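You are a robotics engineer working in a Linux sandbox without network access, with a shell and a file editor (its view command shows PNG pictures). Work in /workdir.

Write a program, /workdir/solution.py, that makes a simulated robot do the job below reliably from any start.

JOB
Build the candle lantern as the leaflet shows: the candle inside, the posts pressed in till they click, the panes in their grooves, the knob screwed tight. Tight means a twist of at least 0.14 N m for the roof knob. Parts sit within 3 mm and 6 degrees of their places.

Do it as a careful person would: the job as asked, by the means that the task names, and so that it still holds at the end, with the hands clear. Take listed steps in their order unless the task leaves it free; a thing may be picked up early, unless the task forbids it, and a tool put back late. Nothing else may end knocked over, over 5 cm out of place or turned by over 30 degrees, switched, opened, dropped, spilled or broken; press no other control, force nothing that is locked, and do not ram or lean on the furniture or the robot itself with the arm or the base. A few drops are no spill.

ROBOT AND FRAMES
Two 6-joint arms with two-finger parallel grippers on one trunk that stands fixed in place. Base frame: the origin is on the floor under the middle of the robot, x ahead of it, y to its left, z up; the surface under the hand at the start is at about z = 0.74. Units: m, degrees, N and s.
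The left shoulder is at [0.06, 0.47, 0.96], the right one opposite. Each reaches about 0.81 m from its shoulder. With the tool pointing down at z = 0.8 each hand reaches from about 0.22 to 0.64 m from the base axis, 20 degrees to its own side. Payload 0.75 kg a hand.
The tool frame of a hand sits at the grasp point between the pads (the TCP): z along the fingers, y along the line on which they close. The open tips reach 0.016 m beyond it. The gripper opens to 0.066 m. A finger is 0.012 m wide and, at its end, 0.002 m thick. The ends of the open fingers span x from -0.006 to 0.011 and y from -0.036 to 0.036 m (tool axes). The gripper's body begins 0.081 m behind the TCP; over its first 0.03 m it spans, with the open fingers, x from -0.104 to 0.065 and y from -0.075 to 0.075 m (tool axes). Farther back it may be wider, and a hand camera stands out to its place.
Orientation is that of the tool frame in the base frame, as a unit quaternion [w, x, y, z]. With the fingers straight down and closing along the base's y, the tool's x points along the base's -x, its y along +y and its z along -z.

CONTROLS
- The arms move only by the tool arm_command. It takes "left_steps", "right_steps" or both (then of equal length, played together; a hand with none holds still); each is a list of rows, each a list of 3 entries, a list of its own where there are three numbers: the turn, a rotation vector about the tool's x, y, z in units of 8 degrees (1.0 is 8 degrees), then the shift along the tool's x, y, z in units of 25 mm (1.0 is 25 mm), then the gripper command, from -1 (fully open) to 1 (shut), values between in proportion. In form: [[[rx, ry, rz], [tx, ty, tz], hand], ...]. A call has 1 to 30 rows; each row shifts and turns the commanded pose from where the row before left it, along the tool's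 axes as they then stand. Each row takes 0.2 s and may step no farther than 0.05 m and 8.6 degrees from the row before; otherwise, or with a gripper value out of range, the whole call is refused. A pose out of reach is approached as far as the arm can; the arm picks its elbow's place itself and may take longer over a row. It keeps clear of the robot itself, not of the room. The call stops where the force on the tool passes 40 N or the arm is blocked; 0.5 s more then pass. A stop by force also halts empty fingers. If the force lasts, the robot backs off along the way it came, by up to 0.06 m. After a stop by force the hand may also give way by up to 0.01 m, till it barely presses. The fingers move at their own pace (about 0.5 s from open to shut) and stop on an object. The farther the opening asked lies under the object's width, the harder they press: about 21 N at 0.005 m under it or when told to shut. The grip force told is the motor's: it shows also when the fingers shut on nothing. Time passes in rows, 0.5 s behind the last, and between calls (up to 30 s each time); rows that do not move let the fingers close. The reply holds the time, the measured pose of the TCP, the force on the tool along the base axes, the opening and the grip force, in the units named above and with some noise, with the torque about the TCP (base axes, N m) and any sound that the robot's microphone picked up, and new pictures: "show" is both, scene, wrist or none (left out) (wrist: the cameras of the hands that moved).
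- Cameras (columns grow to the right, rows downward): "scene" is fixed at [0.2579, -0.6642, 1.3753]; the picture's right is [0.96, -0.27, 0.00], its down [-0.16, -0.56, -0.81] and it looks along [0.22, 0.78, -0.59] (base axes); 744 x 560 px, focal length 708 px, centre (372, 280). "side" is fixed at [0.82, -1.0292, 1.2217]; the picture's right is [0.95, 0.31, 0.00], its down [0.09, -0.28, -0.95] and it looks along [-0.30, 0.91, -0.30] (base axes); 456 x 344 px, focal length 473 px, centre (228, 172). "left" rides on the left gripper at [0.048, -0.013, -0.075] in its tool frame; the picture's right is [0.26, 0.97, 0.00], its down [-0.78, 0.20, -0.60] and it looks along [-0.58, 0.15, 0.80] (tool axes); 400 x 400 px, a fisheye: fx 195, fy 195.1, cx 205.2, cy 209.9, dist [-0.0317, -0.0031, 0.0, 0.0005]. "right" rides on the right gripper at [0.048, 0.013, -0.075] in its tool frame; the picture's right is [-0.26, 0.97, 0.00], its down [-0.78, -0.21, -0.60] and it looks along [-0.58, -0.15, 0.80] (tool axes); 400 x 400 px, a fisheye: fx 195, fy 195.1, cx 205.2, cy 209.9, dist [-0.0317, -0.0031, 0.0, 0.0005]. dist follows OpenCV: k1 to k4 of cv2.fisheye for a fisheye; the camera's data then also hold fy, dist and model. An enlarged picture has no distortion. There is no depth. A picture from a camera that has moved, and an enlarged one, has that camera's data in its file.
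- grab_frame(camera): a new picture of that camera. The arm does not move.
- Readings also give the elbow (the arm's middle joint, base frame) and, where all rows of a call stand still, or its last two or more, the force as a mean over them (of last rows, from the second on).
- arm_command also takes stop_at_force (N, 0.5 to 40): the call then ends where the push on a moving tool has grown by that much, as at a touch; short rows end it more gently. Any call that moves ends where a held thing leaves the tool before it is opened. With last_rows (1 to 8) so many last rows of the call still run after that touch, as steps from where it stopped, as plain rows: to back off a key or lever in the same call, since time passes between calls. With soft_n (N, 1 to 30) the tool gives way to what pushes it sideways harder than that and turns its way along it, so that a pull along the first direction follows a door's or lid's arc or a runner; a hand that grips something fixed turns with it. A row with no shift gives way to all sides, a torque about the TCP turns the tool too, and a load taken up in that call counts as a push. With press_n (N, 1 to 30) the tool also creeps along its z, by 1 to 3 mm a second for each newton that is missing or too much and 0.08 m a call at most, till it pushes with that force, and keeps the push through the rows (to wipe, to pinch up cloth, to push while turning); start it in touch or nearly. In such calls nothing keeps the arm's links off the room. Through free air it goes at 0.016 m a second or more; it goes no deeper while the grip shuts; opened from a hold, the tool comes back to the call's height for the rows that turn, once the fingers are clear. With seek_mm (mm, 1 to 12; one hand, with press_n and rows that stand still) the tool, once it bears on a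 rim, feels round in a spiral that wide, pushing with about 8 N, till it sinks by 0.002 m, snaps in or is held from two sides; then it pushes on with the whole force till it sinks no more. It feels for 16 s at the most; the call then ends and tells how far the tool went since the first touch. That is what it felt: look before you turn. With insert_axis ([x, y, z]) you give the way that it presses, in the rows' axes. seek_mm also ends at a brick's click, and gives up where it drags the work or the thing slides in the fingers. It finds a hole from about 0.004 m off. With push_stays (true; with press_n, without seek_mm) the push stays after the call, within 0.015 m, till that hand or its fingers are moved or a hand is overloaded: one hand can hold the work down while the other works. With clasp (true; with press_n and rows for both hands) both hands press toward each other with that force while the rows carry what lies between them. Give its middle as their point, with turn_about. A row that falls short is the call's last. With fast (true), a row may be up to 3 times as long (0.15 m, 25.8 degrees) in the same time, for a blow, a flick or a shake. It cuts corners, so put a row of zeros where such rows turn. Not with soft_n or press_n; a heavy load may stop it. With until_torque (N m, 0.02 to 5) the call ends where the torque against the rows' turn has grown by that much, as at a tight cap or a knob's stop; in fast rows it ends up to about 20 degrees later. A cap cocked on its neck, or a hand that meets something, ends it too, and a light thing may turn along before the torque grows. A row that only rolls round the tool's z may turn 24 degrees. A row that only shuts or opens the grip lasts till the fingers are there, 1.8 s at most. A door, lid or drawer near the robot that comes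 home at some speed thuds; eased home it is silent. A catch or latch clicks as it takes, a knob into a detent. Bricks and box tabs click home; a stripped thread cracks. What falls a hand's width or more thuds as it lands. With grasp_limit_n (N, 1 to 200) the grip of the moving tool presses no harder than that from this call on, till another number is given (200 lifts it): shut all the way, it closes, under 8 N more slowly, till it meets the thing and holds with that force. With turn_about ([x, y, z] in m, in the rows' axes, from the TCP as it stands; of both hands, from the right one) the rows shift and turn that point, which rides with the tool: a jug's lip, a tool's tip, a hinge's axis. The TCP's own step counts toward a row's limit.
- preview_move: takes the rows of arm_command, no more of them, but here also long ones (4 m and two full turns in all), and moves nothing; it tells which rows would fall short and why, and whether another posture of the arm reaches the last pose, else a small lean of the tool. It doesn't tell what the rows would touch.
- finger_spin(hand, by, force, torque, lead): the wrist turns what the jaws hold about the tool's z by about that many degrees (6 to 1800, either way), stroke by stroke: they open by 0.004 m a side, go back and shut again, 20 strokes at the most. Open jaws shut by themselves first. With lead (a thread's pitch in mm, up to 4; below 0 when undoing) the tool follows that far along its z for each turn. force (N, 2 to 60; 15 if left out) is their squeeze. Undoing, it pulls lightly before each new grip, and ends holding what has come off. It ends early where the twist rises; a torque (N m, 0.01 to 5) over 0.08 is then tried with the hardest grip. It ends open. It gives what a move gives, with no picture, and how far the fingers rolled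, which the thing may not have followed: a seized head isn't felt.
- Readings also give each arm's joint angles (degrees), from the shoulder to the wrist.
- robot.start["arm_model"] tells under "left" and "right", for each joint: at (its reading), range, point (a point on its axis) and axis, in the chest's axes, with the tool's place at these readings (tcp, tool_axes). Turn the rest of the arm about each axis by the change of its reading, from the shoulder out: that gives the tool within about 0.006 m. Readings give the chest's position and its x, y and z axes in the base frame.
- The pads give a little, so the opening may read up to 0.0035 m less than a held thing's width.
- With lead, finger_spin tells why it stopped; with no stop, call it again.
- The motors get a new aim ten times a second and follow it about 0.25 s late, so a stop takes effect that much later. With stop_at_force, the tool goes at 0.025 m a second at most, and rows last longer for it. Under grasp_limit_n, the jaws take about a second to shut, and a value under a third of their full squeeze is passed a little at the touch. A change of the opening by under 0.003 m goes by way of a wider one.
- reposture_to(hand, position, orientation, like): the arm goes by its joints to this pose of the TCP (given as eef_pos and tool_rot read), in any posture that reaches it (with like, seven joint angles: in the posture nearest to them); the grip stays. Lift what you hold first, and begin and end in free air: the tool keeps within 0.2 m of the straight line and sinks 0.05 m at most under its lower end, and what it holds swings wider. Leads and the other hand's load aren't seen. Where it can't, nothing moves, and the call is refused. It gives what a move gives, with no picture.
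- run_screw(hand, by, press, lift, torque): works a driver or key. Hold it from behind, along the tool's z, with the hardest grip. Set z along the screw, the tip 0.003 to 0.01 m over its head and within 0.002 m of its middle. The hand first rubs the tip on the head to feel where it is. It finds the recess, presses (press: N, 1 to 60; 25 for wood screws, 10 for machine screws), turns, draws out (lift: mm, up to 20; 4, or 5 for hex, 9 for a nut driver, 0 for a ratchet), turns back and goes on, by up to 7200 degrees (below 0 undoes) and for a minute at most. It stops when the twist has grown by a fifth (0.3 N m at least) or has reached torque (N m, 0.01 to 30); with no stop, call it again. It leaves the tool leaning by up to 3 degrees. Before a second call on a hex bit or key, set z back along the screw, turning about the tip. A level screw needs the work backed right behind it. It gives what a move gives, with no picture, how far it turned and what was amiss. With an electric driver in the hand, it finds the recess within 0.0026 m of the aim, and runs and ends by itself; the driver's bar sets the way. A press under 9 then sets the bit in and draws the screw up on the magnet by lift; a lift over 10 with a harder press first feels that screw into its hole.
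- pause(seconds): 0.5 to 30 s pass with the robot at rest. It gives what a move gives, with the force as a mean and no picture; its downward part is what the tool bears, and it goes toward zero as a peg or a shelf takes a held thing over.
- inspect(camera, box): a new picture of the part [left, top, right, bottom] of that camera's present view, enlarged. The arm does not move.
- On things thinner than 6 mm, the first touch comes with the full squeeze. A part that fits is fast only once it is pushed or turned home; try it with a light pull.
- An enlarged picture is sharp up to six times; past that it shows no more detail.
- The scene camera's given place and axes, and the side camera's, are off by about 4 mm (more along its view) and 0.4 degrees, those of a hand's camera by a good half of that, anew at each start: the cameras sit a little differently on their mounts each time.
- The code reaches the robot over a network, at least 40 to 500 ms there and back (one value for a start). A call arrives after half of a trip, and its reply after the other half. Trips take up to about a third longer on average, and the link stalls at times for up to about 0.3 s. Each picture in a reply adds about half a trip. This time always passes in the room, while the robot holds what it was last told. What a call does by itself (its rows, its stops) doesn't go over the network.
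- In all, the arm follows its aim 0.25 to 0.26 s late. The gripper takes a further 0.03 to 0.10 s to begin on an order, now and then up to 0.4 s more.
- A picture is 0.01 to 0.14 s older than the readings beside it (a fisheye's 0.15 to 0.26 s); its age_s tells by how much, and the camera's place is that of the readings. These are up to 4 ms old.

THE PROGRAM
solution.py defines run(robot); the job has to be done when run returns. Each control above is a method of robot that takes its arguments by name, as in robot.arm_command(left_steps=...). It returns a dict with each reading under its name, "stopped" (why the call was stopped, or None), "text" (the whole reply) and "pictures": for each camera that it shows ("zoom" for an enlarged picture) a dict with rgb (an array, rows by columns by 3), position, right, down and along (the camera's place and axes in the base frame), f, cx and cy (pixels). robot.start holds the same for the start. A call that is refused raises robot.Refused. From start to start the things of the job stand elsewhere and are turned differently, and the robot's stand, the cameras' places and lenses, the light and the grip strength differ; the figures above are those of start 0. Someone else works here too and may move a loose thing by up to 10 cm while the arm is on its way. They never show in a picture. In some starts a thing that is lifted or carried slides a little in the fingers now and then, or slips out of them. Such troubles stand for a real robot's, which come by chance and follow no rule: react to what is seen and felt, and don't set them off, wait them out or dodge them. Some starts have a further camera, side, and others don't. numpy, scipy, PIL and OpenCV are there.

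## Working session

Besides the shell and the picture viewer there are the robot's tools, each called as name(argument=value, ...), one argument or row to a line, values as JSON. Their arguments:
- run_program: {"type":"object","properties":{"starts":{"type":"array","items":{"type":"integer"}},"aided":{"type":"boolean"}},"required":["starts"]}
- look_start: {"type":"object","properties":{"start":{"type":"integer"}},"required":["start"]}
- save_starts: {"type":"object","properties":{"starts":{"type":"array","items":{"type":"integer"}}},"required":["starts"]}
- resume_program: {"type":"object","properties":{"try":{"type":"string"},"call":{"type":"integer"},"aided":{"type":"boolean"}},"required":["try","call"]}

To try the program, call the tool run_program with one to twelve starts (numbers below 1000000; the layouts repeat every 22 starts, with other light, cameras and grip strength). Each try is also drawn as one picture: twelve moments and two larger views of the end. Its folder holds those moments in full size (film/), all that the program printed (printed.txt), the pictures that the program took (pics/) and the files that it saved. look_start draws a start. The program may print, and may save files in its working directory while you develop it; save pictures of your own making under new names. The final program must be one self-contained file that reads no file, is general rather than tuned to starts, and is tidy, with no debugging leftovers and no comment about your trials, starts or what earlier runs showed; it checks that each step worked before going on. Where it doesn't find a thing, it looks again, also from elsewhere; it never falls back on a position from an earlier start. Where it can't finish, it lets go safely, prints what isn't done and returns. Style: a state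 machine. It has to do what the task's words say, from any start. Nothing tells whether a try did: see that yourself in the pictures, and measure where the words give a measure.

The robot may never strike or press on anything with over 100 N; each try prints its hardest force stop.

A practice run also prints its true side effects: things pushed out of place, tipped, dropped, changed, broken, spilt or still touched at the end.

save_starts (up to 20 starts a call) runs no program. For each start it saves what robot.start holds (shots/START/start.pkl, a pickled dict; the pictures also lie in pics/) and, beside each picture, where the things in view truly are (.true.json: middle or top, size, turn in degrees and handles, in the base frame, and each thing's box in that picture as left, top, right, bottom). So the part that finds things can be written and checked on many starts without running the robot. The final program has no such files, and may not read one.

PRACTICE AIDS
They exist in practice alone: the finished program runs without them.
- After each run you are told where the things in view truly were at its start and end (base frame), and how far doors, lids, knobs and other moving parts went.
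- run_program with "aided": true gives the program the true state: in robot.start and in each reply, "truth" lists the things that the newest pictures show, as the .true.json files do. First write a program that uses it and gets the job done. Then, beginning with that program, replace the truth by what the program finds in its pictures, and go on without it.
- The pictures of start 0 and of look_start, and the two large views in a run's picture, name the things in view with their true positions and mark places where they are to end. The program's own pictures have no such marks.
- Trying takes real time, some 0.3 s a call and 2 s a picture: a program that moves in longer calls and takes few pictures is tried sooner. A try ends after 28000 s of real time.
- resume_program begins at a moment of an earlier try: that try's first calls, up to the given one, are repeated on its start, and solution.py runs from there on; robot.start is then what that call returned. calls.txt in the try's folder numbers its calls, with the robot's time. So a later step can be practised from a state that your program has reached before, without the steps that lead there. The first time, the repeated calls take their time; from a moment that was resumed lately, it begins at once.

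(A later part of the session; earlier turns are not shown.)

```bash
cd /workdir && grep -v "^-- \|^== " runs/028_start0/printed.txt | cut -c1-175 | head -118
```

```text
{'base': [0.87, 0.88, 0.94, 0.99, 0.93, 1.0, 0.93, 0.95, 1.0, 0.97, 1.0, 0.99, 1.0, 0.98, 0.96], 'socket': [0.67, 0.66, 1.0, 0.93, 0.7, 0.95, 0.94, 0.96, 0.99, 0.9], 'candle':
left [ 0.8  0.5 -0.1 -1.4  2.1 -1.3  2.2  0.3  3.6 -0.  -0.2  0.   0.4 -2.  -1.4 -0.3  0.1  0. ]
right [ 0.1  0.1 -0.3 -0.5 -0.6 -3.1 -3.5 -2.  -0.1 -0.2  0.1  0.  -0.9  1.8  1.9 -0.2 -0.  -0. ]
  plan candle table 0.88 left [309.9 79.2 784.0] yaw 33.7 lean [0. 0.] -> [346.7 319.7 784.0] yaw 113.6 lean [0. 0.]
  track candle 0.83 160 [-0.06 -0.65  0.04] [-0. -0.  0.]
  others base 0.95/159/1, socket 0.98/63/2, frame 0.96/329/3, roof 0.86/145/6, post rack 0.98/246/1, pane rack 0.86/157/1
  pinch candle miss [ 0.1 -0.6  0.1] opening 37.5
  hold 0.92 132 [ 0.77  1.25 -1.32] [ 0.09 -0.23 -0.  ] 37.5
  hold 0.84 132 [ 1.06  1.3  -1.33] [ 0.16 -0.31 -0.  ] 37.5
  lower 0.0 push 4: [0.17 0.76 0.97] [ 0.15 -0.19  0.21] [ 1.3  0.4 13.2] 37.5
  track candle 0.81 160 [0.39 0.28 0.05] [0. 0. 0.]
  drag base [-64.9036  36.4171 -15.    ] merit 0.89 left [-2.8 -44.9 37.5] yaw 0.0 lean [9.9 0. ]
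  track base 0.98 181 [-1.13  0.    0.6 ] [ 0.01 -0.01  0.13]
  others frame 0.98/329/0, knob 0.95/115/2
  pinch base miss [-0.9  0.6 -1.6] opening 43.9
    haul 0 [-2.9  0.3 -0. ] dz 0.8 [0. 0. 0.] [ 10.5 -13.2  -2.6] 43.1
    haul 1 [-5.   0.5 -0. ] dz 0.9 [-0.8  0.1  0. ] [ 11.7 -12.9  -3.5] 42.9
    haul 2 [-5.6 -0.8 -0. ] dz 1.3 [-2.2  0.2  0. ] [ 12.3 -13.2  -2. ] 42.8
    haul 3 [-6.  -1.3 -0. ] dz 1.5 [-3.8 -0.   0. ] [ 11.2 -13.   -2.1] 42.7
    haul 4 [-6.2 -1.9 -0. ] dz 1.7 [-5.5 -0.4  0. ] [ 11.1 -12.   -1.2] 42.5
    haul 5 [-6.4 -1.6 -0. ] dz 2.1 [-7.2 -0.9  0. ] [ 12.9 -11.7  -0.8] 42.5
    haul 6 [-6.  -1.1 -0. ] dz 2.0 [-9.  -1.3  0. ] [11.2 -9.9 -1.5] 42.5
    haul 7 [-4.6 -1.1 -0. ] dz 2.3 [-10.7  -1.6   0. ] [10.7 -9.  -3.4] 42.4
    haul 8 [-4.1 -1.3 -0. ] dz 2.2 [-12.   -1.9   0. ] [ 6.2 -2.   4.8] 42.4
    haul 9 [-3.7 -1.5 -0. ] dz 2.1 [-13.1  -2.3   0. ] [4.3 2.4 4.3] 42.4
    haul 10 [-3.7 -1.4 -0. ] dz 2.1 [-14.2  -2.7   0. ] [6.2 0.9 9. ] 42.4
    haul 11 [-3.7 -1.4 -0. ] dz 2.1 [-15.2  -3.1   0. ] [ 7.6 -1.6  8.2] 42.4
    haul 12 [-3.7 -1.1 -0. ] dz 1.8 [-16.2  -3.5   0. ] [10.7 -5.6 10.5] 42.4
    haul 13 [-3.6 -1.2 -0. ] dz 1.8 [-17.3  -3.8   0. ] [7.6 0.2 5.9] 42.4
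  track base 0.99 206 [-4.21  0.56  0.68] [ 0.01 -0.02  0.24]
  dragged, off [4.9918 5.7258 1.1123]
  plan socket seat 0.81 left [299.1 -63.2 764.8] yaw -60.3 lean [  9.7 -17. ] -> [371.1 57.0 784.8] yaw -17.8 lean [18.7 -6. ]
  track socket 0.69 148 [ 0.22  1.19 -0.02] [0.   0.   0.68]
  others base 0.94/143/1, frame 0.99/282/1, knob 0.92/45/5
  pinch socket miss [ 0.   0.2 -0. ] opening 44.5
  hold 0.56 130 [-0.32  1.09 -0.7 ] [-0.01  0.24 -0.01] 44.5
   slid? 0.73 [-0.35  1.02 -2.02] [-0.03  2.28  0.  ]
  track base 0.99 163 [ 0.32 -1.26  0.61] [-0.03 -0.01 -0.05]
  hold 0.75 131 [0.53 0.1  0.23] [ 0.   -0.85 -0.  ] 44.5
   slid? 0.88 [0.12 0.27 1.39] [ 0.01 -2.99 -0.01]
  track base 1.0 173 [ 0.11 -0.19  0.66] [-0.03 -0.01  0.03]
  hold 0.91 130 [ 0.05 -0.09  0.03] [ 0.03  0.15 -0.01] 44.5
  aligned 0.08 [-0.37 -0.33 -0.03] off [ 0.47  0.17 10.03] [0.13 0.07 0.12]
  lower 0.0 push None: [ 0.82 -0.44  0.35] [-0.14  0.02  0.1 ] [-1.3  0.5  0.7] 44.5
  lower 0.0 push 6: [0.62 0.11 0.28] [-0.02 -0.2   0.26] [0.9 1.1 6.4] 44.5
  track base 0.99 202 [0.01 0.23 0.55] [-0.01 -0.01 -0.05]
  seated 0.96 122 [0.08 0.51 0.83] [-0.52  0.08  0.  ] doubt [0.78 0.55 0.87] [1.27 1.28 3.  ]
  plan candle seat 0.88 left [347.2 319.8 784.0] yaw -81.1 lean [0. 0.] -> [373.7 55.5 807.0] yaw -90.0 lean [0. 0.]
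  track candle 0.81 160 [-0.13  0.03  0.06] [ 0. -0.  0.]
  others base 0.97/146/3, frame 0.72/192/7, roof 0.90/256/6, post rack 0.86/520/1, pane rack 0.93/18/1
  pinch candle miss [-0.6  0.3 -1.3] opening 37.7
  hold 0.86 134 [ 0.96  1.25 -1.46] [ 0.05 -0.13  0.  ] 37.7
  track base 0.97 204 [-0.63  0.44  0.28] [-0.01 -0.01  0.05]
  hold 0.9 136 [ 0.53  1.39 -1.72] [-0.07  0.08  0.  ] 37.7
  track base 0.96 202 [ 0.01 -0.04  0.25] [-0.01 -0.01 -0.02]
  hold 0.93 134 [ 0.41  1.41 -1.56] [-0.07  0.02  0.  ] 37.7
  aligned 0.2 [0.16 0.02 0.4 ] off [-0.16 -0.01 18.6 ] [-0.16  0.09  0.02]
  lower 0.0 push None: [ 0.53 -0.38  1.89] [-0.05  0.01  0.01] [ 0.6 -0.2 -0.4] 37.7
  lower 0.0 push 6: [ 1.08 -0.68  0.84] [-0.22 -0.29  0.02] [ 2.8 -3.4 13. ] 37.7
  track base 0.98 271 [-0.79 -0.72  0.14] [-0.02 -0.   -0.03]
  seated 0.81 134 [-0.89 -0.18  2.21] [0.51 1.62 0.  ] doubt [0.72 0.7  1.01] [0.83 0.84 3.  ]
  plan post seat 0.87 left [305.2 252.1 834.0] yaw -100.6 lean [-1.8 -9.8] -> [410.8 7.3 838.0] yaw -7.9 lean [ 9.9 -1.4]
  track post rack 0.94 777 [ 0.25 -0.03  0.54] [-0.   -0.02 -0.25]
  others base 0.89/177/4, frame 0.88/75/6, pane rack 0.92/284/1
  pinch post miss [-0.5  0.6 -0.9] opening 17.6
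  hold 0.95 130 [-0.47  1.16 -0.75] [ 0.56  0.03 -0.06] 17.6
  track base 0.87 402 [1.06 0.23 0.62] [-0.05 -0.01 -0.13]
  hold 0.88 232 [-1.11  1.51 -0.02] [0.52 0.1  0.02] 17.6
  track base 0.9 380 [0.04 0.31 0.21] [-0.09 -0.    0.01]
  hold 0.92 232 [-1.82  1.53  0.15] [ 0.61  0.17 -0.01] 17.5
  aligned 0.32 [ 0.36  1.04 -0.26] off [-0.18 -1.06 18.26] [-0.09  0.17 -0.18]
  lower 3.0 push None: [ 2.61 -0.66 10.29] [-0.04 -0.55 -0.03] [-1.7  3.6  1.1] 17.5
   #147 arm_command: heard: snap
  lower 3.0 push 6: [ 0.46  0.01 -0.73] [-0.21  0.13  0.1 ] [-1.   1.7  4.7] 17.5
  lower 0.0 push 14: [ 0.06  0.83 -0.7 ] [0.14 0.15 0.13] [-1.9  3.6  4.1] 17.6
  track base 0.91 390 [-0.26 -0.55  0.06] [-0.04  0.    0.07]
  seated 0.95 197 [ 2.67  0.78 -1.1 ] [ 0.42 -1.07  0.48] doubt [1.35 0.44 1.48] [0.31 0.89 1.17]
  plan post seat 0.99 left [294.0 192.7 834.0] yaw 0.0 lean [0. 0.] -> [423.1 93.6 838.0] yaw 0.0 lean [0. 0.]
  track post rack 0.96 506 [ 0.16 -0.23  0.09] [-0.01  0.01 -0.42]
  others base 0.98/113/2, frame 1.00/77/2, pane rack 0.73/243/1
  pinch post miss [-0.1 -0.5 -0.8] opening 17.4
  hold 0.9 123 [ 0.11  1.66 -0.77] [ 1.09 -0.56  0.03] 17.4
  track base 0.92 531 [-0.14 -0.07  0.22] [0.06 0.09 0.07]
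  hold 0.84 223 [ 0.71  1.31 -0.72] [ 1.31 -0.24  0.01] 17.4
  track base 0.93 524 [ 0.01 -0.32  0.72] [0.01 0.07 0.09]
  hold 0.86 223 [ 0.74  1.16 -0.96] [ 1.23 -0.15 -0.  ] 17.4
  aligned 0.28 [-0.02  0.22 -0.93] off [ 0.21  0.05 18.93] [-0.04 -0.03 -0.1 ]
  lower 3.0 push None: [ 4.18  5.1  11.75] [ 0.81 -0.66 -0.21] [ 1.5 -1.8  9.4] 17.3
  lower 3.0 push 6: [ 3.2   4.91 11.14] [ 0.93 -0.65 -0.09] [-4.7  4.4 15.8] 17.4
  track base 0.9 525 [0.03 0.17 0.37] [0.   0.06 0.04]
  hold 0.83 226 [ 0.18  1.25 -1.35] [0.58 0.92 0.02] 17.4
  track base 0.93 526 [-0.13 -0.1   0.63] [ 0.05  0.08 -0.07]
  hold 0.9 224 [ 0.12  1.48 -0.78] [0.62 1.55 0.01] 17.4
  aligned 0.72 [ 0.68 -0.02  0.99] off [ 0.08 -0.63 17.01] [-0.2   0.03  0.08]
  lower 3.0 push None: [0.28 0.53 3.36] [ 0.06 -0.17  0.01] [ 2.4 -1.7 -1.5] 17.3
   #187 arm_command: heard: snap
  lower 0.0 push 14: [ 0.17  0.55 -1.24] [ 0.06 -0.05  0.03] [-2.8  3.  15.3] 17.4
  track base 0.94 519 [ 0.67  0.45 -0.  ] [-0.04  0.01 -0.06]
  seated 0.87 172 [-1.47  2.23 -0.82] [1.15 0.66 0.22] doubt [0.53 1.33 1.56] [0.85 0.38 1.21]
  plan post seat 0.99 left [364.1 240.0 834.0] yaw 0.0 lean [0. 0.] -> [323.9 18.0 838.0] yaw 0.0 lean [0. 0.]
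  track post rack 0.92 483 [-0.63 -1.17  0.  ] [ 0.03 -0.02 -0.26]
  others base 0.86/413/1, frame 1.00/77/0, pane rack 0.84/122/1
  pinch post miss [-0.8  0.1 -1. ] opening 17.5
  hold 0.93 124 [-0.09  1.33 -0.61] [ 0.61 -0.31  0.03] 17.5
  track base 0.88 708 [-0.49  0.69  0.52] [-0.05 -0.11  0.48]
  hold 0.61 227 [ 1.57  0.31 -1.23] [-0.19 -0.13 -0.02] 17.5
   slid? 0.93 [ 1.34  1.33 -0.99] [ 0.68 -0.04 -0.12]
  track base 0.89 670 [0.09 0.05 0.58] [-0.05 -0.1  -0.21]
  hold 0.98 227 [-0.17  0.24 -0.26] [ 0.26  0.28 -0.1 ] 17.5
  aligned 0.12 [-0.39  0.15 -0.11] off [-0.39  0.08 18.11] [ 0.08  0.07 -0.05]
  lower 3.0 push None: [-0.48  0.1   4.02] [-0.09  0.08 -0.01] [-0.1  0.6 -1.1] 17.5
   #212 arm_command: heard: snap
  lower 0.0 push 14: [-0.42  0.5   0.61] [0.15 0.01 0.16] [ 1.  -2.1 19.3] 17.5
  track base 0.93 766 [0.56 0.74 0.03] [-0.06 -0.06 -0.01]
  seated 0.98 178 [0.38 0.06 0.95] [0.54 0.18 0.57] doubt [0.45 0.88 1.5 ] [0.58 0.32 1.16]
  plan post seat 0.99 left [351.2 181.8 834.0] yaw 0.0 lean [0. 0.] -> [337.2 104.7 838.0] yaw 0.0 lean [0. 0.]
  track post rack 0.99 274 [-0.22 -1.05  0.03] [ 0.01 -0.01  0.83]
  others base 0.93/481/2, frame 0.99/144/1, pane rack 0.63/225/1
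```

View /workdir/runs/028_start0/film.png

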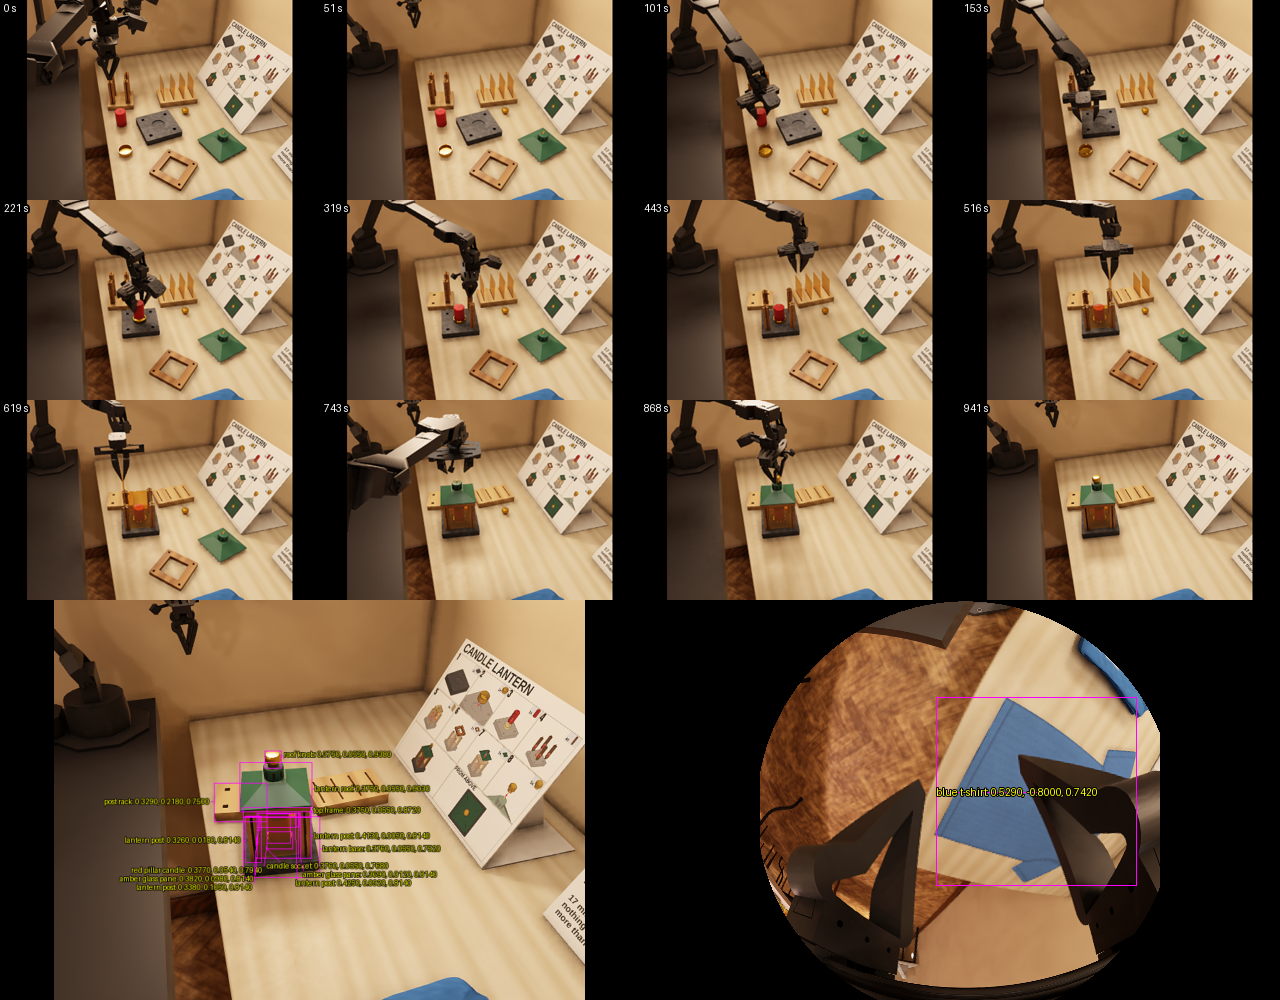

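```bash
cd /workdir && grep -v "^-- \|^== \|others\|track base" runs/028_start0/printed.txt | cut -c1-150 | sed -n '/drag pane/,/plan knob seat/p' | awk 'NR<=42 || /plan|seated|entered|slid|TRUTH|push [0-9]/'; ls -la --time-style=full-iso runs/028_start0/ | head -8
```

```text
  drag pane rack [-18.  12.   9.] merit 0.61 left [0.0 0.0 62.0] yaw 0.0 lean [0. 0.]
  track pane rack 0.98 194 [-0.76 -0.21  0.12] [0.02 0.   0.03]
  pinch pane miss [ 0.1 -0.8  0.8] opening 2.1
    haul 0 [-2.5 -0.7  0. ] dz -0.2 [0. 0. 0.] [12.6 -7.6 -2.4] 2.1
    haul 1 [-2.1 -0.5  0. ] dz -0.3 [-0.7 -0.2  0. ] [13.  -8.4 -2.3] 2.1
    haul 2 [-1.2  0.1  0. ] dz -0.1 [-1.3 -0.3  0. ] [11.8 -7.5 -2. ] 2.1
  track pane rack 0.96 231 [3.04 1.08 0.02] [-0.02  0.   -1.3 ]
  dragged, off [ 2.8878 -3.5658 -1.6782]
  plan pane seat 0.88 left [483.7 184.8 832.0] yaw -87.6 lean [ 0.4 -9.9] -> [367.1 11.7 850.0] yaw -7.6 lean [ 9.9 -1.3]
  track pane rack 0.97 261 [-0.11  0.31  0.3 ] [ 0.03 -0.    0.12]
  pinch pane miss [ 0.  -0.1 -0. ] opening 2.4
  hold 1.0 135 [2.3  0.69 0.06] [-0.05 -0.43 -0.04] 2.4
  hold 0.66 300 [-0.62  1.22 -0.65] [-0.15  0.87  0.08] 2.4
   slid? 0.93 [ 1.12  1.02 -0.37] [-0.32 -0.29 -0.13]
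  hold 0.93 291 [-0.41 -0.09 -0.04] [ 0.04 -0.1   0.04] 2.4
  aligned 0.39 [-0.05  0.28 -1.84] off [  0.09  -0.27 109.84] [-0.13 -0.11  0.15]
  lower 91.0 push None: [-0.77  0.32 93.21] [-0.01  0.24  0.01] [-5.3  7.4 -3.9] 2.4
  hold 0.92 275 [ 0.13 -0.37  0.13] [ 0.02 -0.11  0.14] 2.4
  entered [-0.58  0.23 92.95] [ 0.02  0.22 -0.07]
  lower 51.0 push None: [-0.31 -0.28 50.28] [ 0.06  0.29 -0.01] [ 4.1 -7.  -0.7] 2.4
  lower 2.0 push None: [-0.75  0.42  3.7 ] [0.01 0.2  0.03] [ 0.3  0.4 -0.5] 2.4
  lower 0.0 push None: [ 0.16 -0.23  0.78] [0.02 0.08 0.15] [ 2.7 -6.5 -1.5] 2.4
  lower 0.0 push 5: [-0.26  0.56  0.47] [ 0.05 -0.03 -0.18] [  6.2 -12.4   1.2] 2.4
  seated 0.97 162 [-0.66  0.34 -0.71] [-0.13  0.5   0.12] doubt [1.64 0.33 1.11] [0.21 0.84 0.26]
  plan pane seat 0.88 left [523.9 186.5 832.0] yaw -87.5 lean [ 0.4 -9.9] -> [417.1 50.5 850.0] yaw -97.9 lean [-1.4 -9.9]
  track pane rack 0.93 261 [0.17 0.53 0.16] [ 0.01 -0.   -0.24]
  pinch pane miss [0.2 0.1 0.5] opening 2.1
  hold 0.98 137 [ 1.28  1.29 -0.07] [-0.05 -0.42 -0.02] 2.1
  hold 0.9 291 [ 1.55  0.72 -0.41] [-0.23 -0.62 -0.14] 2.1
  hold 0.64 298 [-4.25  1.04 -0.11] [-0.25 -0.61 -0.03] 2.1
   slid? 0.92 [ 1.88  0.83 -2.1 ] [-0.34 -0.81 -0.  ]
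  aligned 0.41 [-0.63 -0.17  0.04] off [ -0.26   0.6  107.96] [ 0.14 -0.03  0.01]
  lower 91.0 push None: [-0.6   0.24 91.19] [-0.02  0.1  -0.19] [ 4.4 -4.4 -0.3] 2.1
  hold 0.94 269 [ 0.03 -0.45  0.15] [-0.03  0.03 -0.14] 2.1
  entered [-0.35 -0.02 91.05] [-0.02  0.13 -0.11]
  lower 51.0 push None: [-0.2   0.07 52.04] [-0.01 -0.04  0.05] [-1.4  0.8 -2. ] 2.1
  lower 2.0 push None: [-1.09 -0.25  4.94] [-0.1   0.06  0.29] [-4.8  5.  -0.7] 2.1
  lower 0.0 push None: [-0.88 -0.09  2.52] [-0.   -0.03  0.22] [-2.   1.8 -0.1] 2.1
  lower 0.0 push 5: [-0.37  0.05  2.11] [-0.   -0.18  0.31] [-2.1  3.  12.5] 2.1
  seated 0.96 137 [-0.31  0.83 -0.63] [0.23 0.28 0.13] doubt [1.72 0.55 1.11] [0.33 0.88 0.3 ]
  plan pane seat 0.88 left [564.4 188.1 832.0] yaw -87.7 lean [ 0.4 -9.9] -> [380.4 99.5 850.0] yaw -7.9 lean [ 9.9 -1.4]
  track pane rack 0.93 261 [ 0.37  0.76 -0.11] [ 0.02 -0.   -0.12]
   slid? 0.97 [ 0.68  1.1  -0.93] [-0.54 -0.64  0.02]
  entered [ 0.61 -0.62 91.32] [0.38 0.   0.02]
  lower 0.0 push 5: [ 0.25 -0.72  1.33] [-0.01 -0.18 -0.03] [-4.8  4.2 11.8] 2.0
  seated 0.96 111 [ 0.08 -0.56  0.36] [-0.08  0.48  0.2 ] doubt [1.86 0.37 1.9 ] [0.23 1.02 0.3 ]
  plan pane seat 0.48 left [605.5 181.5 831.9] yaw -87.8 lean [  0.7 -19.6] -> [328.9 54.5 849.9] yaw -97.9 lean [ -2.7 -19.4]
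  entered [ 0.9  -0.46 90.16] [ 0.05 -0.2   0.01]
  lower 0.0 push 5: [-0.55 -0.1  -0.75] [-0.01 -0.02  0.04] [-1.1  2.8  8. ] 2.1
  seated 0.98 132 [-0.08 -0.08  0.27] [0.25 0.24 0.01] doubt [1.65 0.34 1.07] [0.21 0.79 0.26]
  plan frame seat 0.8 right [460.2 -211.2 758.7] yaw 41.1 lean [7.5 6.5] -> [367.3 12.1 884.7] yaw -7.8 lean [ 9.9 -1.3]
  lower 0.0 push 8: [-0.37  2.29  9.62] [ 0.87 -0.61  0.15] [-5.5 -9.7 15.4] 21.1
  lower 0.0 push 8: [ 0.02 -0.23  0.23] [ 0.02  0.05 -0.12] [-0.6 -0.6  9.7] 21.1
  seated 0.97 230 [-0.53 -0.57  0.33] [0.73 0.   0.04] doubt [0.23 0.13 0.28] [0.65 0.56 0.19]
  plan roof seat 0.57 right [614.8 -125.2 792.9] yaw 15.2 lean [27.6  7.5] -> [375.0 51.7 923.9] yaw 82.3 lean [ 3.9 28.4]
   slid? 0.81 [-1.11  2.03  0.59] [-0.12 -0.35  0.01]
   slid? 0.81 [-0.95  2.21 -0.04] [-0.09 -0.37 -0.04]
  lower 0.0 push 7: [0.45 0.45 1.12] [ 0.23  0.13 -0.21] [-4.7 -6.6  7.6] 32.9
  seated 0.93 296 [0.57 0.8  0.14] [ 0.05 -0.19 -1.08] doubt [0.14 0.29 0.32] [0.27 0.25 0.19]
  plan knob table 0.55 left [558.0 75.0 762.0] yaw -35.3 lean [ 16.  -11.3] -> [578.9 295.7 762.0] yaw -55.3 lean [ 11.2 -16.1]
  lower 0.0 push 4: [-1.15  1.84 -0.45] [ 0.42  0.19 -0.02] [-3.1  0.9  6.1] 26.5
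  plan knob seat 0.85 left [582.9 292.2 762.5] yaw 0.0 lean [0. 0.] -> [372.7 55.5 948.5] yaw 90.0 lean [0. 0.]
total 1704
drwxr-xr-x  4 agent agent    4096 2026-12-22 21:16:17.366313039 +0000 .
drwxr-xr-x 30 agent agent    4096 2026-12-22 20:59:13.814269867 +0000 ..
-rw-r--r--  1 agent agent   12692 1970-01-01 00:00:00.000000000 +0000 calls.txt
drwxr-xr-x  2 agent agent    4096 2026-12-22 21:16:17.314313037 +0000 film
-rw-r--r--  1 agent agent 1290279 1970-01-01 00:00:00.000000000 +0000 film.png
drwxr-xr-x  2 agent agent   12288 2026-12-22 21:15:49.459197226 +0000 pics
-rw-r--r--  1 agent agent   24081 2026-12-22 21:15:52.286311981 +0000 printed.txt
```

run_program(
  starts=[1,6,15,16],
  aided=true,
)

```text
start 1: the program ran to its end; ended at 1025 s after 535 calls; force stops 0; side effects: none; picture: runs/029_start1/film.png
truly, at the start (base frame, m): lantern base middle [0.493, 0.012, 0.752], turned -91.0 degrees; candle socket middle [0.364, -0.02, 0.748], turned -167.0 degrees; red pillar candle middle [0.356, -0.191, 0.771], turned 20.0 degrees; amber glass pane middle [0.48, 0.235, 0.796], turned -71.0 degrees; amber glass pane middle [0.521, 0.249, 0.796], turned -71.0 degrees; amber glass pane middle [0.558, 0.262, 0.796], turned -71.0 degrees; amber glass pane middle [0.594, 0.274, 0.796], turned -71.0 degrees; top frame middle [0.461, -0.156, 0.746], turned 84.0 degrees; lantern roof middle [0.597, -0.14, 0.772], turned -90.0 degrees; lantern post middle [0.308, 0.21, 0.809], turned -81.0 degrees; lantern post middle [0.318, 0.151, 0.809], turned -81.0 degrees; lantern post middle [0.368, 0.219, 0.809], turned -81.0 degrees; lantern post middle [0.377, 0.16, 0.809], turned -81.0 degrees; roof knob middle [0.65, -0.036, 0.751],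 turned -57.0 degrees; post rack middle [0.343, 0.185, 0.75], turned -81.0 degrees; pane rack middle [0.538, 0.255, 0.752], turned -71.0 degrees
truly, at the end (base frame, m): lantern base middle [0.334, 0.029, 0.752], turned -91.0 degrees; candle socket middle [0.334, 0.03, 0.768], turned 167.0 degrees; red pillar candle middle [0.334, 0.03, 0.794], turned 78.0 degrees; amber glass pane middle [0.333, -0.014, 0.814], turned -1.0 degrees; amber glass pane middle [0.378, 0.029, 0.814], turned -91.0 degrees; amber glass pane middle [0.289, 0.03, 0.814], turned -91.0 degrees; amber glass pane middle [0.334, 0.074, 0.814], turned -1.0 degrees; top frame middle [0.333, 0.03, 0.872], turned 89.0 degrees; lantern roof middle [0.333, 0.03, 0.903], turned -92.0 degrees; lantern post middle [0.377, -0.015, 0.814], turned -91.0 degrees; lantern post middle [0.378, 0.073, 0.814], turned -91.0 degrees; lantern post middle [0.289, -0.014, 0.814], turned -91.0 degrees; lantern post middle [0.29, 0.074, 0.814], turned -91.0 degrees; roof knob middle [0.333, 0.03, 0.938], turned 101.0 degrees; blue t-shirt middle [0.529, -0.8, 0.742], its own corners (two of the hem, then the upper outer ends) [[0.297, -0.966, 0.742], [0.297, -0.633, 0.742], [0.643, -0.547, 0.743], [0.644, -1.052, 0.743]], the middle of its top edge [0.731, -0.8, 0.742], 100% lying open; post rack middle [0.339, 0.189, 0.75], turned -81.0 degrees
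28.9 948.5] yaw 71.6 lean [0. 0.]
  track knob 0.87 97 [ 0.22  0.62 -0.05] [ 0.   -0.    0.12]
  others base 0.87/70/1, post rack 0.99/44/4, pane rack 1.00/144/2
  pinch knob miss [-0.5  0.1  0.3] opening 26.4
  hold 0.83 87 [-0.01 -0.02  0.2 ] [ 0.01 -0.09 -0.  ] 26.4
-- carry #466 t=869.7
-- align #468 t=879.7
  track base 0.96 227 [ 1.33  1.26 -0.04] [-0.01  0.04  0.81]
  hold 0.78 87 [ 0.41  0.01 -0.15] [-0.   -0.21  0.  ] 26.4
   slid? 0.57 [ 3.71 -0.75 -1.26] [  0.01 -17.35  -0.  ]
  track base 0.93 229 [0.07 0.03 0.01] [-0.    0.04 -0.04]
  hold 0.81 87 [ 0.49 -0.17 -0.14] [-0.01 -0.21 -0.  ] 26.4
  aligned 0.15 [0.43 0.04 0.77] off [ 0.36  0.24 14.23] [-0.14  0.08  0.1 ]
-- insert #472 t=884.1
  lower 6.0 push 4: [-0.63 -0.38  5.76] [0.03 0.29 0.02] [-2.2  2.8  8.5] 26.4
-- screw #473 t=886.7
  stroke False q5 160 -0.0 [-7.1  9.6  2.9] 26.6
  track base 0.91 183 [-0.57 -0.01  0.04] [-0.   -0.02 -0.86]
  knob 0.93 111 [0.09 0.13 5.48] [-0.1  -0.07 -0.  ]
  centred [-0.6  0.3  0.4]
  stroke False q5 159 0.07 [ 1.9 -1.4  0.8] 26.0
  track base 0.95 220 [-0.86 -0.13  0.06] [-0.   -0.01 -1.03]
  knob 0.92 108 [0.05 0.06 4.72] [-0.07 -0.1  -0.  ]
  centred [ 0.6 -0.1 -0.2]
  stroke False q5 159 0.06 [0.2 1.2 0. ] 26.6
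  track base 0.95 223 [ 0.19 -0.16  0.06] [-0.01 -0.01  0.11]
  knob 0.9 108 [0.02 0.09 3.73] [-0.09 -0.12 -0.  ]
  centred [ 0.3 -0.5  0.5]
  stroke False q5 160 0.01 [ 2.7 -3.8  0.7] 26.2
  track base 0.95 222 [0.54 0.13 0.02] [-0.   -0.03 -0.12]
  knob 0.92 106 [ 0.05 -0.    2.91] [-0.04 -0.11 -0.  ]
  centred [ 0.6 -0.3  1.2]
  stroke False q5 160 0.02 [ 1.4 -2.4  0.4] 26.6
  track base 0.97 221 [-0.63  0.09 -0.03] [ 0.   -0.   -0.13]
  knob 0.9 108 [-0.01  0.1   1.83] [-0.1  -0.15  0.  ]
  centred [ 0.6  0.4 -0.5]
  stroke False q5 160 0.05 [ 2.  -5.2  0.4] 26.0
  track base 0.96 225 [0.21 0.06 0.06] [-0.01 -0.01  0.26]
  knob 0.88 108 [-0.01  0.01  1.15] [-0.05 -0.13 -0.  ]
  centred [-0.3  0.1 -0.2]
   #511 arm_command: stopped in row 16 (left hand): the torque grew by the amount asked; the commanded pose is now the measured one
  stroke True q5 135 -0.04 [ 4.4 -5.8  1.2] 25.3
  track base 0.94 226 [-0.69 -0.64  0.12] [-0.   -0.03  2.33]
  knob 0.9 109 [0.03 0.06 0.68] [-0.07 -0.1  -0.  ]
  centred [ 2.6  0.  -0.3]
-- tighten #517 t=994.5
  tighten idle 0.007 [0.0, 0.1, 0.16, 0.13, 0.16, 0.21, 0.23]
== state 532 decide t=1018.9 cpu=22
-- inspect #533 t=1018.9
-- finish #533 t=1018.9
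END troubles 0 filled 13 calls 535 t 1025.2 cpu 22

start 6: the program ran to its end; ended at 287 s after 135 calls; force stops 0; side effects: none; picture: runs/029_start6/film.png
truly, at the start (base frame, m): lantern base middle [0.494, 0.034, 0.752], turned -107.0 degrees; candle socket middle [0.35, 0.016, 0.748], turned 13.0 degrees; red pillar candle middle [0.328, -0.055, 0.771], turned 171.0 degrees; amber glass pane middle [0.534, 0.21, 0.796], turned -97.0 degrees; amber glass pane middle [0.577, 0.205, 0.796], turned -97.0 degrees; amber glass pane middle [0.617, 0.2, 0.796], turned -97.0 degrees; amber glass pane middle [0.653, 0.195, 0.796], turned -97.0 degrees; top frame middle [0.447, -0.14, 0.746], turned -81.0 degrees; lantern roof middle [0.595, -0.132, 0.772], turned -94.0 degrees; lantern post middle [0.296, 0.173, 0.809], turned -87.0 degrees; lantern post middle [0.299, 0.113, 0.809], turned -87.0 degrees; lantern post middle [0.356, 0.176, 0.809], turned -87.0 degrees; lantern post middle [0.359, 0.116, 0.809], turned -87.0 degrees; roof knob middle [0.572, -0.236, 0.751], turned -74.0 degrees; post rack middle [0.327, 0.144, 0.75], turned -87.0 degrees; pane rack middle [0.595, 0.202, 0.752], turned -97.0 degrees
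truly, at the end (base frame, m): lantern base middle [0.331, 0.022, 0.752], turned -93.0 degrees; candle socket middle [0.335, -0.084, 0.748], turned 83.0 degrees; red pillar candle middle [0.328, -0.221, 0.771], turned 151.0 degrees; amber glass pane middle [0.534, 0.21, 0.796], turned -97.0 degrees; amber glass pane middle [0.577, 0.205, 0.796], turned -97.0 degrees; amber glass pane middle [0.617, 0.2, 0.796], turned -97.0 degrees; amber glass pane middle [0.653, 0.195, 0.796], turned -97.0 degrees; top frame middle [0.447, -0.14, 0.746], turned -81.0 degrees; lantern roof middle [0.595, -0.132, 0.772], turned -94.0 degrees; lantern post middle [0.286, 0.204, 0.809], turned -93.0 degrees; lantern post middle [0.282, 0.144, 0.809], turned -89.0 degrees; lantern post middle [0.346, 0.2, 0.809], turned -94.0 degrees; lantern post middle [0.342, 0.14, 0.809], turned -94.0 degrees; roof knob middle [0.572, -0.236, 0.751], turned -74.0 degrees; blue t-shirt middle [0.528, -0.8, 0.742], its own corners (two of the hem, then the upper outer ends) [[0.297, -0.967, 0.742], [0.297, -0.634, 0.742], [0.643, -0.548, 0.743], [0.643, -1.052, 0.743]], the middle of its top edge [0.731, -0.8, 0.742], 100% lying open; post rack middle [0.314, 0.172, 0.75], turned -94.0 degrees
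s socket 0.75/83/4, candle 0.84/141/8, frame 0.96/303/2, post rack 0.98/15/2
  pinch base miss [ 0.6 -0.3  0.5] opening 42.1
    haul 0 [-7.7 -2.8 -0. ] dz 0.2 [0. 0. 0.] [ 17.3 -13.5  -1.7] 42.4
    haul 1 [-11.4  -6.4  -0. ] dz 0.4 [-2.2 -0.8  0. ] [ 17.  -12.2  -1.6] 42.3
    haul 2 [-13.2  -8.7  -0. ] dz 0.5 [-5.3 -2.6  0. ] [ 16.7 -10.5  -1.2] 42.3
    haul 3 [-13.6  -9.5  -0. ] dz 0.3 [-9. -5.  0.] [11.  -2.9 -4.8] 42.3
    haul 4 [-10.8  -7.2  -0. ] dz 0.3 [-12.8  -7.7   0. ] [14.8 -5.1 -0.6] 42.3
    haul 5 [-10.1  -5.3  -0. ] dz 0.2 [-15.8  -9.7   0. ] [13.4 -1.7  1.1] 42.3
    haul 6 [-7.2 -4.6 -0. ] dz 0.5 [-17.2 -10.2   0. ] [13.8 -6.4 -0.2] 42.3
    haul 7 [-7.5 -3.7 -0. ] dz 0.3 [-17.2 -10.3   0. ] [15.3 -7.2  0.6] 42.3
    haul 8 [-7.6 -3.8  0. ] dz -0.1 [-17.2 -10.1   0. ] [13.5 -3.4  3.3] 42.3
    haul 9 [-8.1 -3.4 -0. ] dz 0.3 [-17.3 -10.    0. ] [14.3 -5.9 -0.6] 42.3
    haul 10 [-6.9 -2.8 -0. ] dz 0.2 [-17.4  -9.8   0. ] [13.2 -4.8 -0.7] 42.3
    haul 11 [-7.1 -2.7 -0. ] dz 0.1 [-17.6  -9.6   0. ] [12.2 -5.9 -0.2] 42.3
    haul 12 [-6.1 -1.8 -0. ] dz 0.3 [-17.7  -9.3   0. ] [11.6 -5.2 -1. ] 42.3
    haul 13 [-5.5 -2.  -0. ] dz 0.0 [-17.8  -9.    0. ] [11.9 -5.5  0.7] 42.3
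    haul 14 [-6.3 -2.3 -0. ] dz 0.1 [-17.9  -8.9   0. ] [11.8 -5.6 -0.3] 42.3
    haul 15 [-5.7 -1.7 -0. ] dz 0.3 [-18.   -8.7   0. ] [11.6 -3.   1.4] 42.3
    haul 16 [-1.6 -1.  -0. ] dz 0.3 [-18.1  -8.5   0. ] [10.9 -4.1 -0.5] 42.2
  track base 0.97 179 [-0.47 -1.12  0.84] [ 0.02 -0.   -1.63]
  dragged, off [ 0.4404  2.1307 -0.6696]
== state 116 decide t=246.2 cpu=22
-- fetch #117 t=246.2
  plan socket seat 0.86 right [328.6 -135.1 764.8] yaw -22.9 lean [ 9.2 -3.9] -> [329.6 20.2 784.8] yaw 67.3 lean [3.8 9.2]
  track socket 0.68 139 [-1.06 -1.23 -0.06] [-0.01 -0.    5.9 ]
  others base 0.95/67/3, candle 1.00/21/2, frame 0.97/195/2, roof 0.94/129/4, knob 0.91/110/4
  pinch socket miss [-0.   0.6 -0.6] opening 45.0
  hold 0.8 120 [1.18 0.77 0.09] [-0.05 -0.22  0.01] 44.8
-- carry #128 t=272.9
   #129 arm_command: stopped in row 15 (right hand): the held thing left the tool; the commanded pose is now the measured one
carry: the right arm stopped in row 15 (right hand): the held thing left the tool; the commanded pose is now the measured one
== state 129 recover t=276.9 cpu=23
  !!TRUTH socket d=36 dz=-70 tilt=0 at [0.335, -0.084, 0.748]
-- finish #132 t=276.9
  !!TRUTH socket d=36 dz=-70 tilt=0 at [0.335, -0.084, 0.748]
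END troubles 1 filled 0 calls 135 t 286.5 cpu 23

start 15: the program ran to its end; ended at 284 s after 152 calls; force stops 0; side effects: lantern candle on the floor; picture: runs/029_start15/film.png
truly, at the start (base frame, m): lantern base middle [0.487, 0.008, 0.752], turned -6.0 degrees; candle socket middle [0.359, -0.126, 0.748], turned 61.0 degrees; red pillar candle middle [0.353, 0.025, 0.771], turned -36.0 degrees; amber glass pane middle [0.545, 0.164, 0.796], turned -96.0 degrees; amber glass pane middle [0.587, 0.159, 0.796], turned -96.0 degrees; amber glass pane middle [0.627, 0.155, 0.796], turned -96.0 degrees; amber glass pane middle [0.664, 0.151, 0.796], turned -96.0 degrees; top frame middle [0.48, -0.166, 0.746], turned -81.0 degrees; lantern roof middle [0.657, -0.184, 0.772], turned -160.0 degrees; lantern post middle [0.412, 0.232, 0.809], turned -80.0 degrees; lantern post middle [0.423, 0.173, 0.809], turned -80.0 degrees; lantern post middle [0.471, 0.242, 0.809], turned -80.0 degrees; lantern post middle [0.482, 0.183, 0.809], turned -80.0 degrees; roof knob middle [0.342, 0.121, 0.751], turned 146.0 degrees; post rack middle [0.447, 0.208, 0.75], turned -80.0 degrees; pane rack middle [0.606, 0.157, 0.752], turned -96.0 degrees
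truly, at the end (base frame, m): lantern base middle [0.327, 0.022, 0.751], turned 0.0 degrees; candle socket middle [0.327, 0.022, 0.767], turned 50.0 degrees; red pillar candle middle [0.421, 0.159, 0.019], turned -88.0 degrees; amber glass pane middle [0.545, 0.164, 0.796], turned -96.0 degrees; amber glass pane middle [0.587, 0.159, 0.796], turned -96.0 degrees; amber glass pane middle [0.627, 0.155, 0.796], turned -96.0 degrees; amber glass pane middle [0.664, 0.151, 0.796], turned -96.0 degrees; top frame middle [0.48, -0.166, 0.746], turned -81.0 degrees; lantern roof middle [0.657, -0.184, 0.772], turned -160.0 degrees; lantern post middle [0.383, 0.232, 0.809], turned -87.0 degrees; lantern post middle [0.386, 0.173, 0.809], turned -81.0 degrees; lantern post middle [0.443, 0.236, 0.809], turned -87.0 degrees; lantern post middle [0.446, 0.176, 0.809], turned -86.0 degrees; roof knob middle [0.342, 0.121, 0.751], turned 146.0 degrees; post rack middle [0.414, 0.204, 0.75], turned -87.0 degrees; blue t-shirt middle [0.578, -0.8, 0.742], its own corners (two of the hem, then the upper outer ends) [[0.347, -0.967, 0.742], [0.347, -0.634, 0.742], [0.693, -0.548, 0.743], [0.693, -1.052, 0.743]], the middle of its top edge [0.781, -0.8, 0.742], 100% lying open
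. ] dz 1.0 [-18.8  -6.9   0. ] [12.5 -5.1 -2.6] 42.4
    haul 7 [-8.  -3.9 -0. ] dz 1.1 [-18.7  -7.2   0. ] [11.9 -5.1 -3.1] 42.4
    haul 8 [-9.1 -3.2 -0. ] dz 1.3 [-18.6  -7.3   0. ] [12.6 -6.5 -0.1] 42.4
    haul 9 [-6.6 -3.  -0. ] dz 1.3 [-18.6  -7.2   0. ] [10.2 -5.5 -3.8] 42.3
    haul 10 [-7.7 -2.9 -0. ] dz 1.3 [-18.6  -7.4   0. ] [10.9 -6.5 -0.7] 42.4
    haul 11 [1.9 1.5 0. ] dz -0.4 [-18.6  -7.3   0. ] [ 7.8 -2.7  0.7] 42.1
  track base 0.92 181 [ 0.14  3.43 -0.24] [ 0.09 -0.14 -0.77]
  dragged, off [-1.8234  2.3746  0.1221]
== state 127 decide t=233.8 cpu=22
  !!TRUTH base d=1 dz=-3 tilt=2 at [0.327, 0.022, 0.751]; candle d=0 dz=-746 tilt=89 at [0.421, 0.159, 0.019]
-- fetch #128 t=233.8
  plan socket seat 0.91 right [358.7 -129.0 764.8] yaw 66.9 lean [3.9 9.2] -> [327.1 20.6 784.8] yaw 59.1 lean [5.1 8.5]
  track socket 0.65 140 [ 0.63 -0.57 -0.04] [-0.    0.    3.28]
  others base 0.80/102/1, candle 0.64/126/15, frame 0.87/223/1, roof 0.78/66/0, post rack 0.79/722/8, pane rack 0.83/284/7
  pinch socket miss [ 0.3 -0.4  1.1] opening 45.0
  hold 0.69 123 [ 0.32  1.25 -0.68] [-0.05 -0.32  0.  ] 45.0
   slid? 0.59 [-0.2   0.73  1.29] [-0.   -0.68 -0.  ]
-- carry #136 t=254.1
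-- align #137 t=257.9
  track base 0.93 159 [ 0.05 -1.02  0.56] [ 0.04 -0.09  0.14]
  hold 0.75 123 [ 0.87  1.12 -1.21] [ 0.05 -0.54 -0.01] 45.0
   slid? 0.8 [ 1.04  1.12 -1.14] [ 0.04 -2.13 -0.01]
  track base 0.86 152 [0.21 0.42 0.99] [ 0.06 -0.12 -0.04]
  hold 0.72 123 [ 0.8   1.27 -1.32] [ 0.   -0.48 -0.01] 45.0
   slid? 0.8 [ 1.04  1.24 -1.51] [ 0.02 -1.99 -0.01]
  aligned 0.12 [ 0.03 -0.34  0.12] off [ 0.03 -0.34  9.88] [-0.22  0.03 -0.08]
-- insert #142 t=262.7
  lower 0.0 push None: [ 0.13 -0.64  1.98] [-0.19  0.08 -0.01] [-1.  -2.3  1.5] 45.0
  lower 0.0 push 6: [ 0.03 -0.74  1.88] [-0.19  0.08 -0.01] [-5.  -8.9 12. ] 45.0
-- release #144 t=266.9
  track base 0.88 180 [-0.02 -0.28  0.68] [ 0.03 -0.06  0.01]
  seated 0.89 122 [ 0.45 -0.06  1.44] [-1.12  1.66  0.  ] doubt [0.55 0.61 0.87] [1.61 1.64 3.  ]
== state 148 decide t=271.2 cpu=23
  !!TRUTH base d=1 dz=-3 tilt=2 at [0.327, 0.022, 0.751]; socket d=1 dz=-2 tilt=2 at [0.327, 0.022, 0.767]; candle d=0 dz=-746 tilt=89 at [0.421, 0.159, 0.019]
decide: no way found to go on with the candle
-- finish #149 t=271.2
  !!TRUTH base d=1 dz=-3 tilt=2 at [0.327, 0.022, 0.751]; socket d=1 dz=-2 tilt=2 at [0.327, 0.022, 0.767]; candle d=0 dz=-746 tilt=89 at [0.421, 0.159, 0.019]
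END troubles 4 filled 1 calls 152 t 283.7 cpu 27

start 16: the program ran to its end; ended at 750 s after 406 calls; force stops 0; side effects: none; picture: runs/029_start16/film.png
truly, at the start (base frame, m): lantern base middle [0.559, 0.032, 0.752], turned -40.0 degrees; candle socket middle [0.355, -0.005, 0.748], turned -70.0 degrees; red pillar candle middle [0.335, -0.24, 0.771], turned -7.0 degrees; amber glass pane middle [0.47, 0.221, 0.796], turned -87.0 degrees; amber glass pane middle [0.512, 0.223, 0.796], turned -87.0 degrees; amber glass pane middle [0.552, 0.225, 0.796], turned -87.0 degrees; amber glass pane middle [0.59, 0.227, 0.796], turned -87.0 degrees; top frame middle [0.458, -0.154, 0.746], turned 103.0 degrees; lantern roof middle [0.597, -0.14, 0.772], turned -90.0 degrees; lantern post middle [0.343, 0.167, 0.809], turned -125.0 degrees; lantern post middle [0.308, 0.117, 0.809], turned -125.0 degrees; lantern post middle [0.392, 0.132, 0.809], turned -125.0 degrees; lantern post middle [0.357, 0.083, 0.809], turned -125.0 degrees; roof knob middle [0.68, 0.317, 0.751], turned 0.0 degrees; post rack middle [0.35, 0.125, 0.75], turned -125.0 degrees; pane rack middle [0.531, 0.224, 0.752], turned -87.0 degrees
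truly, at the end (base frame, m): lantern base middle [0.555, 0.027, 0.752], turned -38.0 degrees; candle socket middle [0.555, 0.027, 0.768], turned -79.0 degrees; red pillar candle middle [0.554, 0.027, 0.794], turned -70.0 degrees; amber glass pane middle [0.528, -0.007, 0.814], turned -38.0 degrees; amber glass pane middle [0.582, 0.063, 0.814], turned -37.0 degrees; amber glass pane middle [0.552, 0.225, 0.796], turned -87.0 degrees; amber glass pane middle [0.589, 0.227, 0.796], turned -87.0 degrees; top frame middle [0.458, -0.154, 0.746], turned 103.0 degrees; lantern roof middle [0.597, -0.14, 0.772], turned -90.0 degrees; lantern post middle [0.563, -0.034, 0.814], turned -37.0 degrees; lantern post middle [0.617, 0.035, 0.814], turned 143.0 degrees; lantern post middle [0.493, 0.019, 0.814], turned -37.0 degrees; lantern post middle [0.547, 0.089, 0.814], turned -127.0 degrees; roof knob middle [0.68, 0.317, 0.751], turned 0.0 degrees; blue t-shirt middle [0.528, -0.8, 0.742], its own corners (two of the hem, then the upper outer ends) [[0.297, -0.967, 0.742], [0.297, -0.634, 0.742], [0.643, -0.548, 0.743], [0.643, -1.052, 0.743]], the middle of its top edge [0.731, -0.8, 0.742], 100% lying open; post rack middle [0.349, 0.16, 0.75], turned -119.0 degrees
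2.1
  lower 91.0 push 3: [ 0.93  0.37 90.78] [ 0.05 -0.31 -0.11] [ 4.7 -2.8  3.5] 2.1
  track base 0.88 1564 [0.12 0.09 0.73] [ 0.03 -0.03  0.05]
  hold 0.91 326 [-0.35  0.13 -0.36] [-0.25  0.7   0.11] 2.1
  entered [-0.4   0.17 90.89] [ 0.16  0.43 -0.03]
  lower 51.0 push None: [ 1.52 -0.3  56.69] [ 0.1  -0.33 -0.17] [ 0.5 -1.4 -0.7] 2.1
  lower 2.0 push None: [ 2.14 -0.4   7.5 ] [ 0.08 -0.42 -0.32] [ 3.  -2.9  0.3] 2.1
  lower 0.0 push None: [ 2.06 -0.29  4.8 ] [-0.06 -0.42  0.  ] [-3.   2.2 -0.4] 2.1
  lower 0.0 push 5: [ 0.33  0.62 -0.24] [ 0.02 -0.12  0.17] [-5.1  4.1  3.5] 2.1
-- release #368 t=690.2
  track base 0.84 665 [ 0.38 -0.37  0.17] [ 0.02 -0.02  0.41]
  seated 0.97 140 [-0.26  0.68 -0.05] [ 0.24  0.57 -0.22] doubt [1.76 0.39 1.55] [0.27 0.86 0.22]
== state 372 decide t=695.0 cpu=58
-- fetch #373 t=695.0
  plan pane seat 0.11 left [512.6 207.6 831.5] yaw -87.7 lean [  1.5 -36.8] -> [592.4 52.4 849.5] yaw -37.9 lean [ 29.1 -22.6]
  track pane rack 0.97 153 [0.05 0.13 0.44] [ 0.04 -0.01 -0.13]
  others base 0.77/567/2, roof 0.83/33/5, post rack 0.96/79/0
  pinch pane miss [ 0.5 -0.   0.5] opening 2.0
  hold 0.94 169 [ 0.75 -0.43 -0.42] [-0.01  0.4  -0.03] 2.0
-- carry #382 t=712.1
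-- align #383 t=719.0
  track base 0.88 954 [-0.19 -0.21  0.45] [-0.01 -0.11  0.02]
  hold 0.89 353 [ 0.19  0.18 -0.56] [-0.03  0.09  0.05] 2.0
  track base 0.77 1002 [-1.23 -0.97  0.28] [-0.08  0.   -0.55]
  hold 0.92 351 [ 0.56  0.18 -0.52] [-0.06  0.12 -0.05] 2.0
  aligned 1.02 [-0.11  0.46  0.52] off [  0.37  -0.29 107.48] [ 0.1  -0.14  0.28]
-- insert #392 t=727.2
  lower 91.0 push None: [ 1.02  0.64 93.83] [ 0.05 -0.19  0.06] [ 8.2 -6.8  1.2] 2.0
  track base 0.88 1024 [1.53 1.25 0.35] [-0.   -0.05  0.44]
  hold 0.92 324 [ 0.29  0.21 -0.4 ] [-0.12  0.13  0.07] 2.0
  entered [ 0.1  -0.37 93.92] [ 0.17 -0.18 -0.44]
  lower 51.0 push None: [-0.28  0.13 53.62] [-0.06 -0.06 -0.12] [-7.3  4.6 -1.3] 2.0
  lower 2.0 push None: [1.18 0.04 5.37] [-0.13 -0.07 -0.15] [-4.3  3.2 -1. ] 2.0
  lower 0.0 push None: [1.07 0.25 2.89] [-0.09 -0.02  0.01] [-2.9  2.9 -1.3] 2.0
  lower 0.0 push 5: [-0.68  0.5   0.35] [-0.1   0.24  0.15] [0.6 0.6 2.7] 2.0
-- release #399 t=739.5
  track base 0.83 629 [-0.21 -0.02  0.24] [ 0.03 -0.01  0.02]
  seated 0.99 135 [-0.19  0.28 -0.49] [-0.06  0.24  0.2 ] doubt [1.71 0.46 0.94] [0.26 0.75 0.24]
== state 403 decide t=744.8 cpu=59
decide: no way found to go on with the pane
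-- finish #404 t=744.8
END troubles 4 filled 8 calls 406 t 750.3 cpu 59
```

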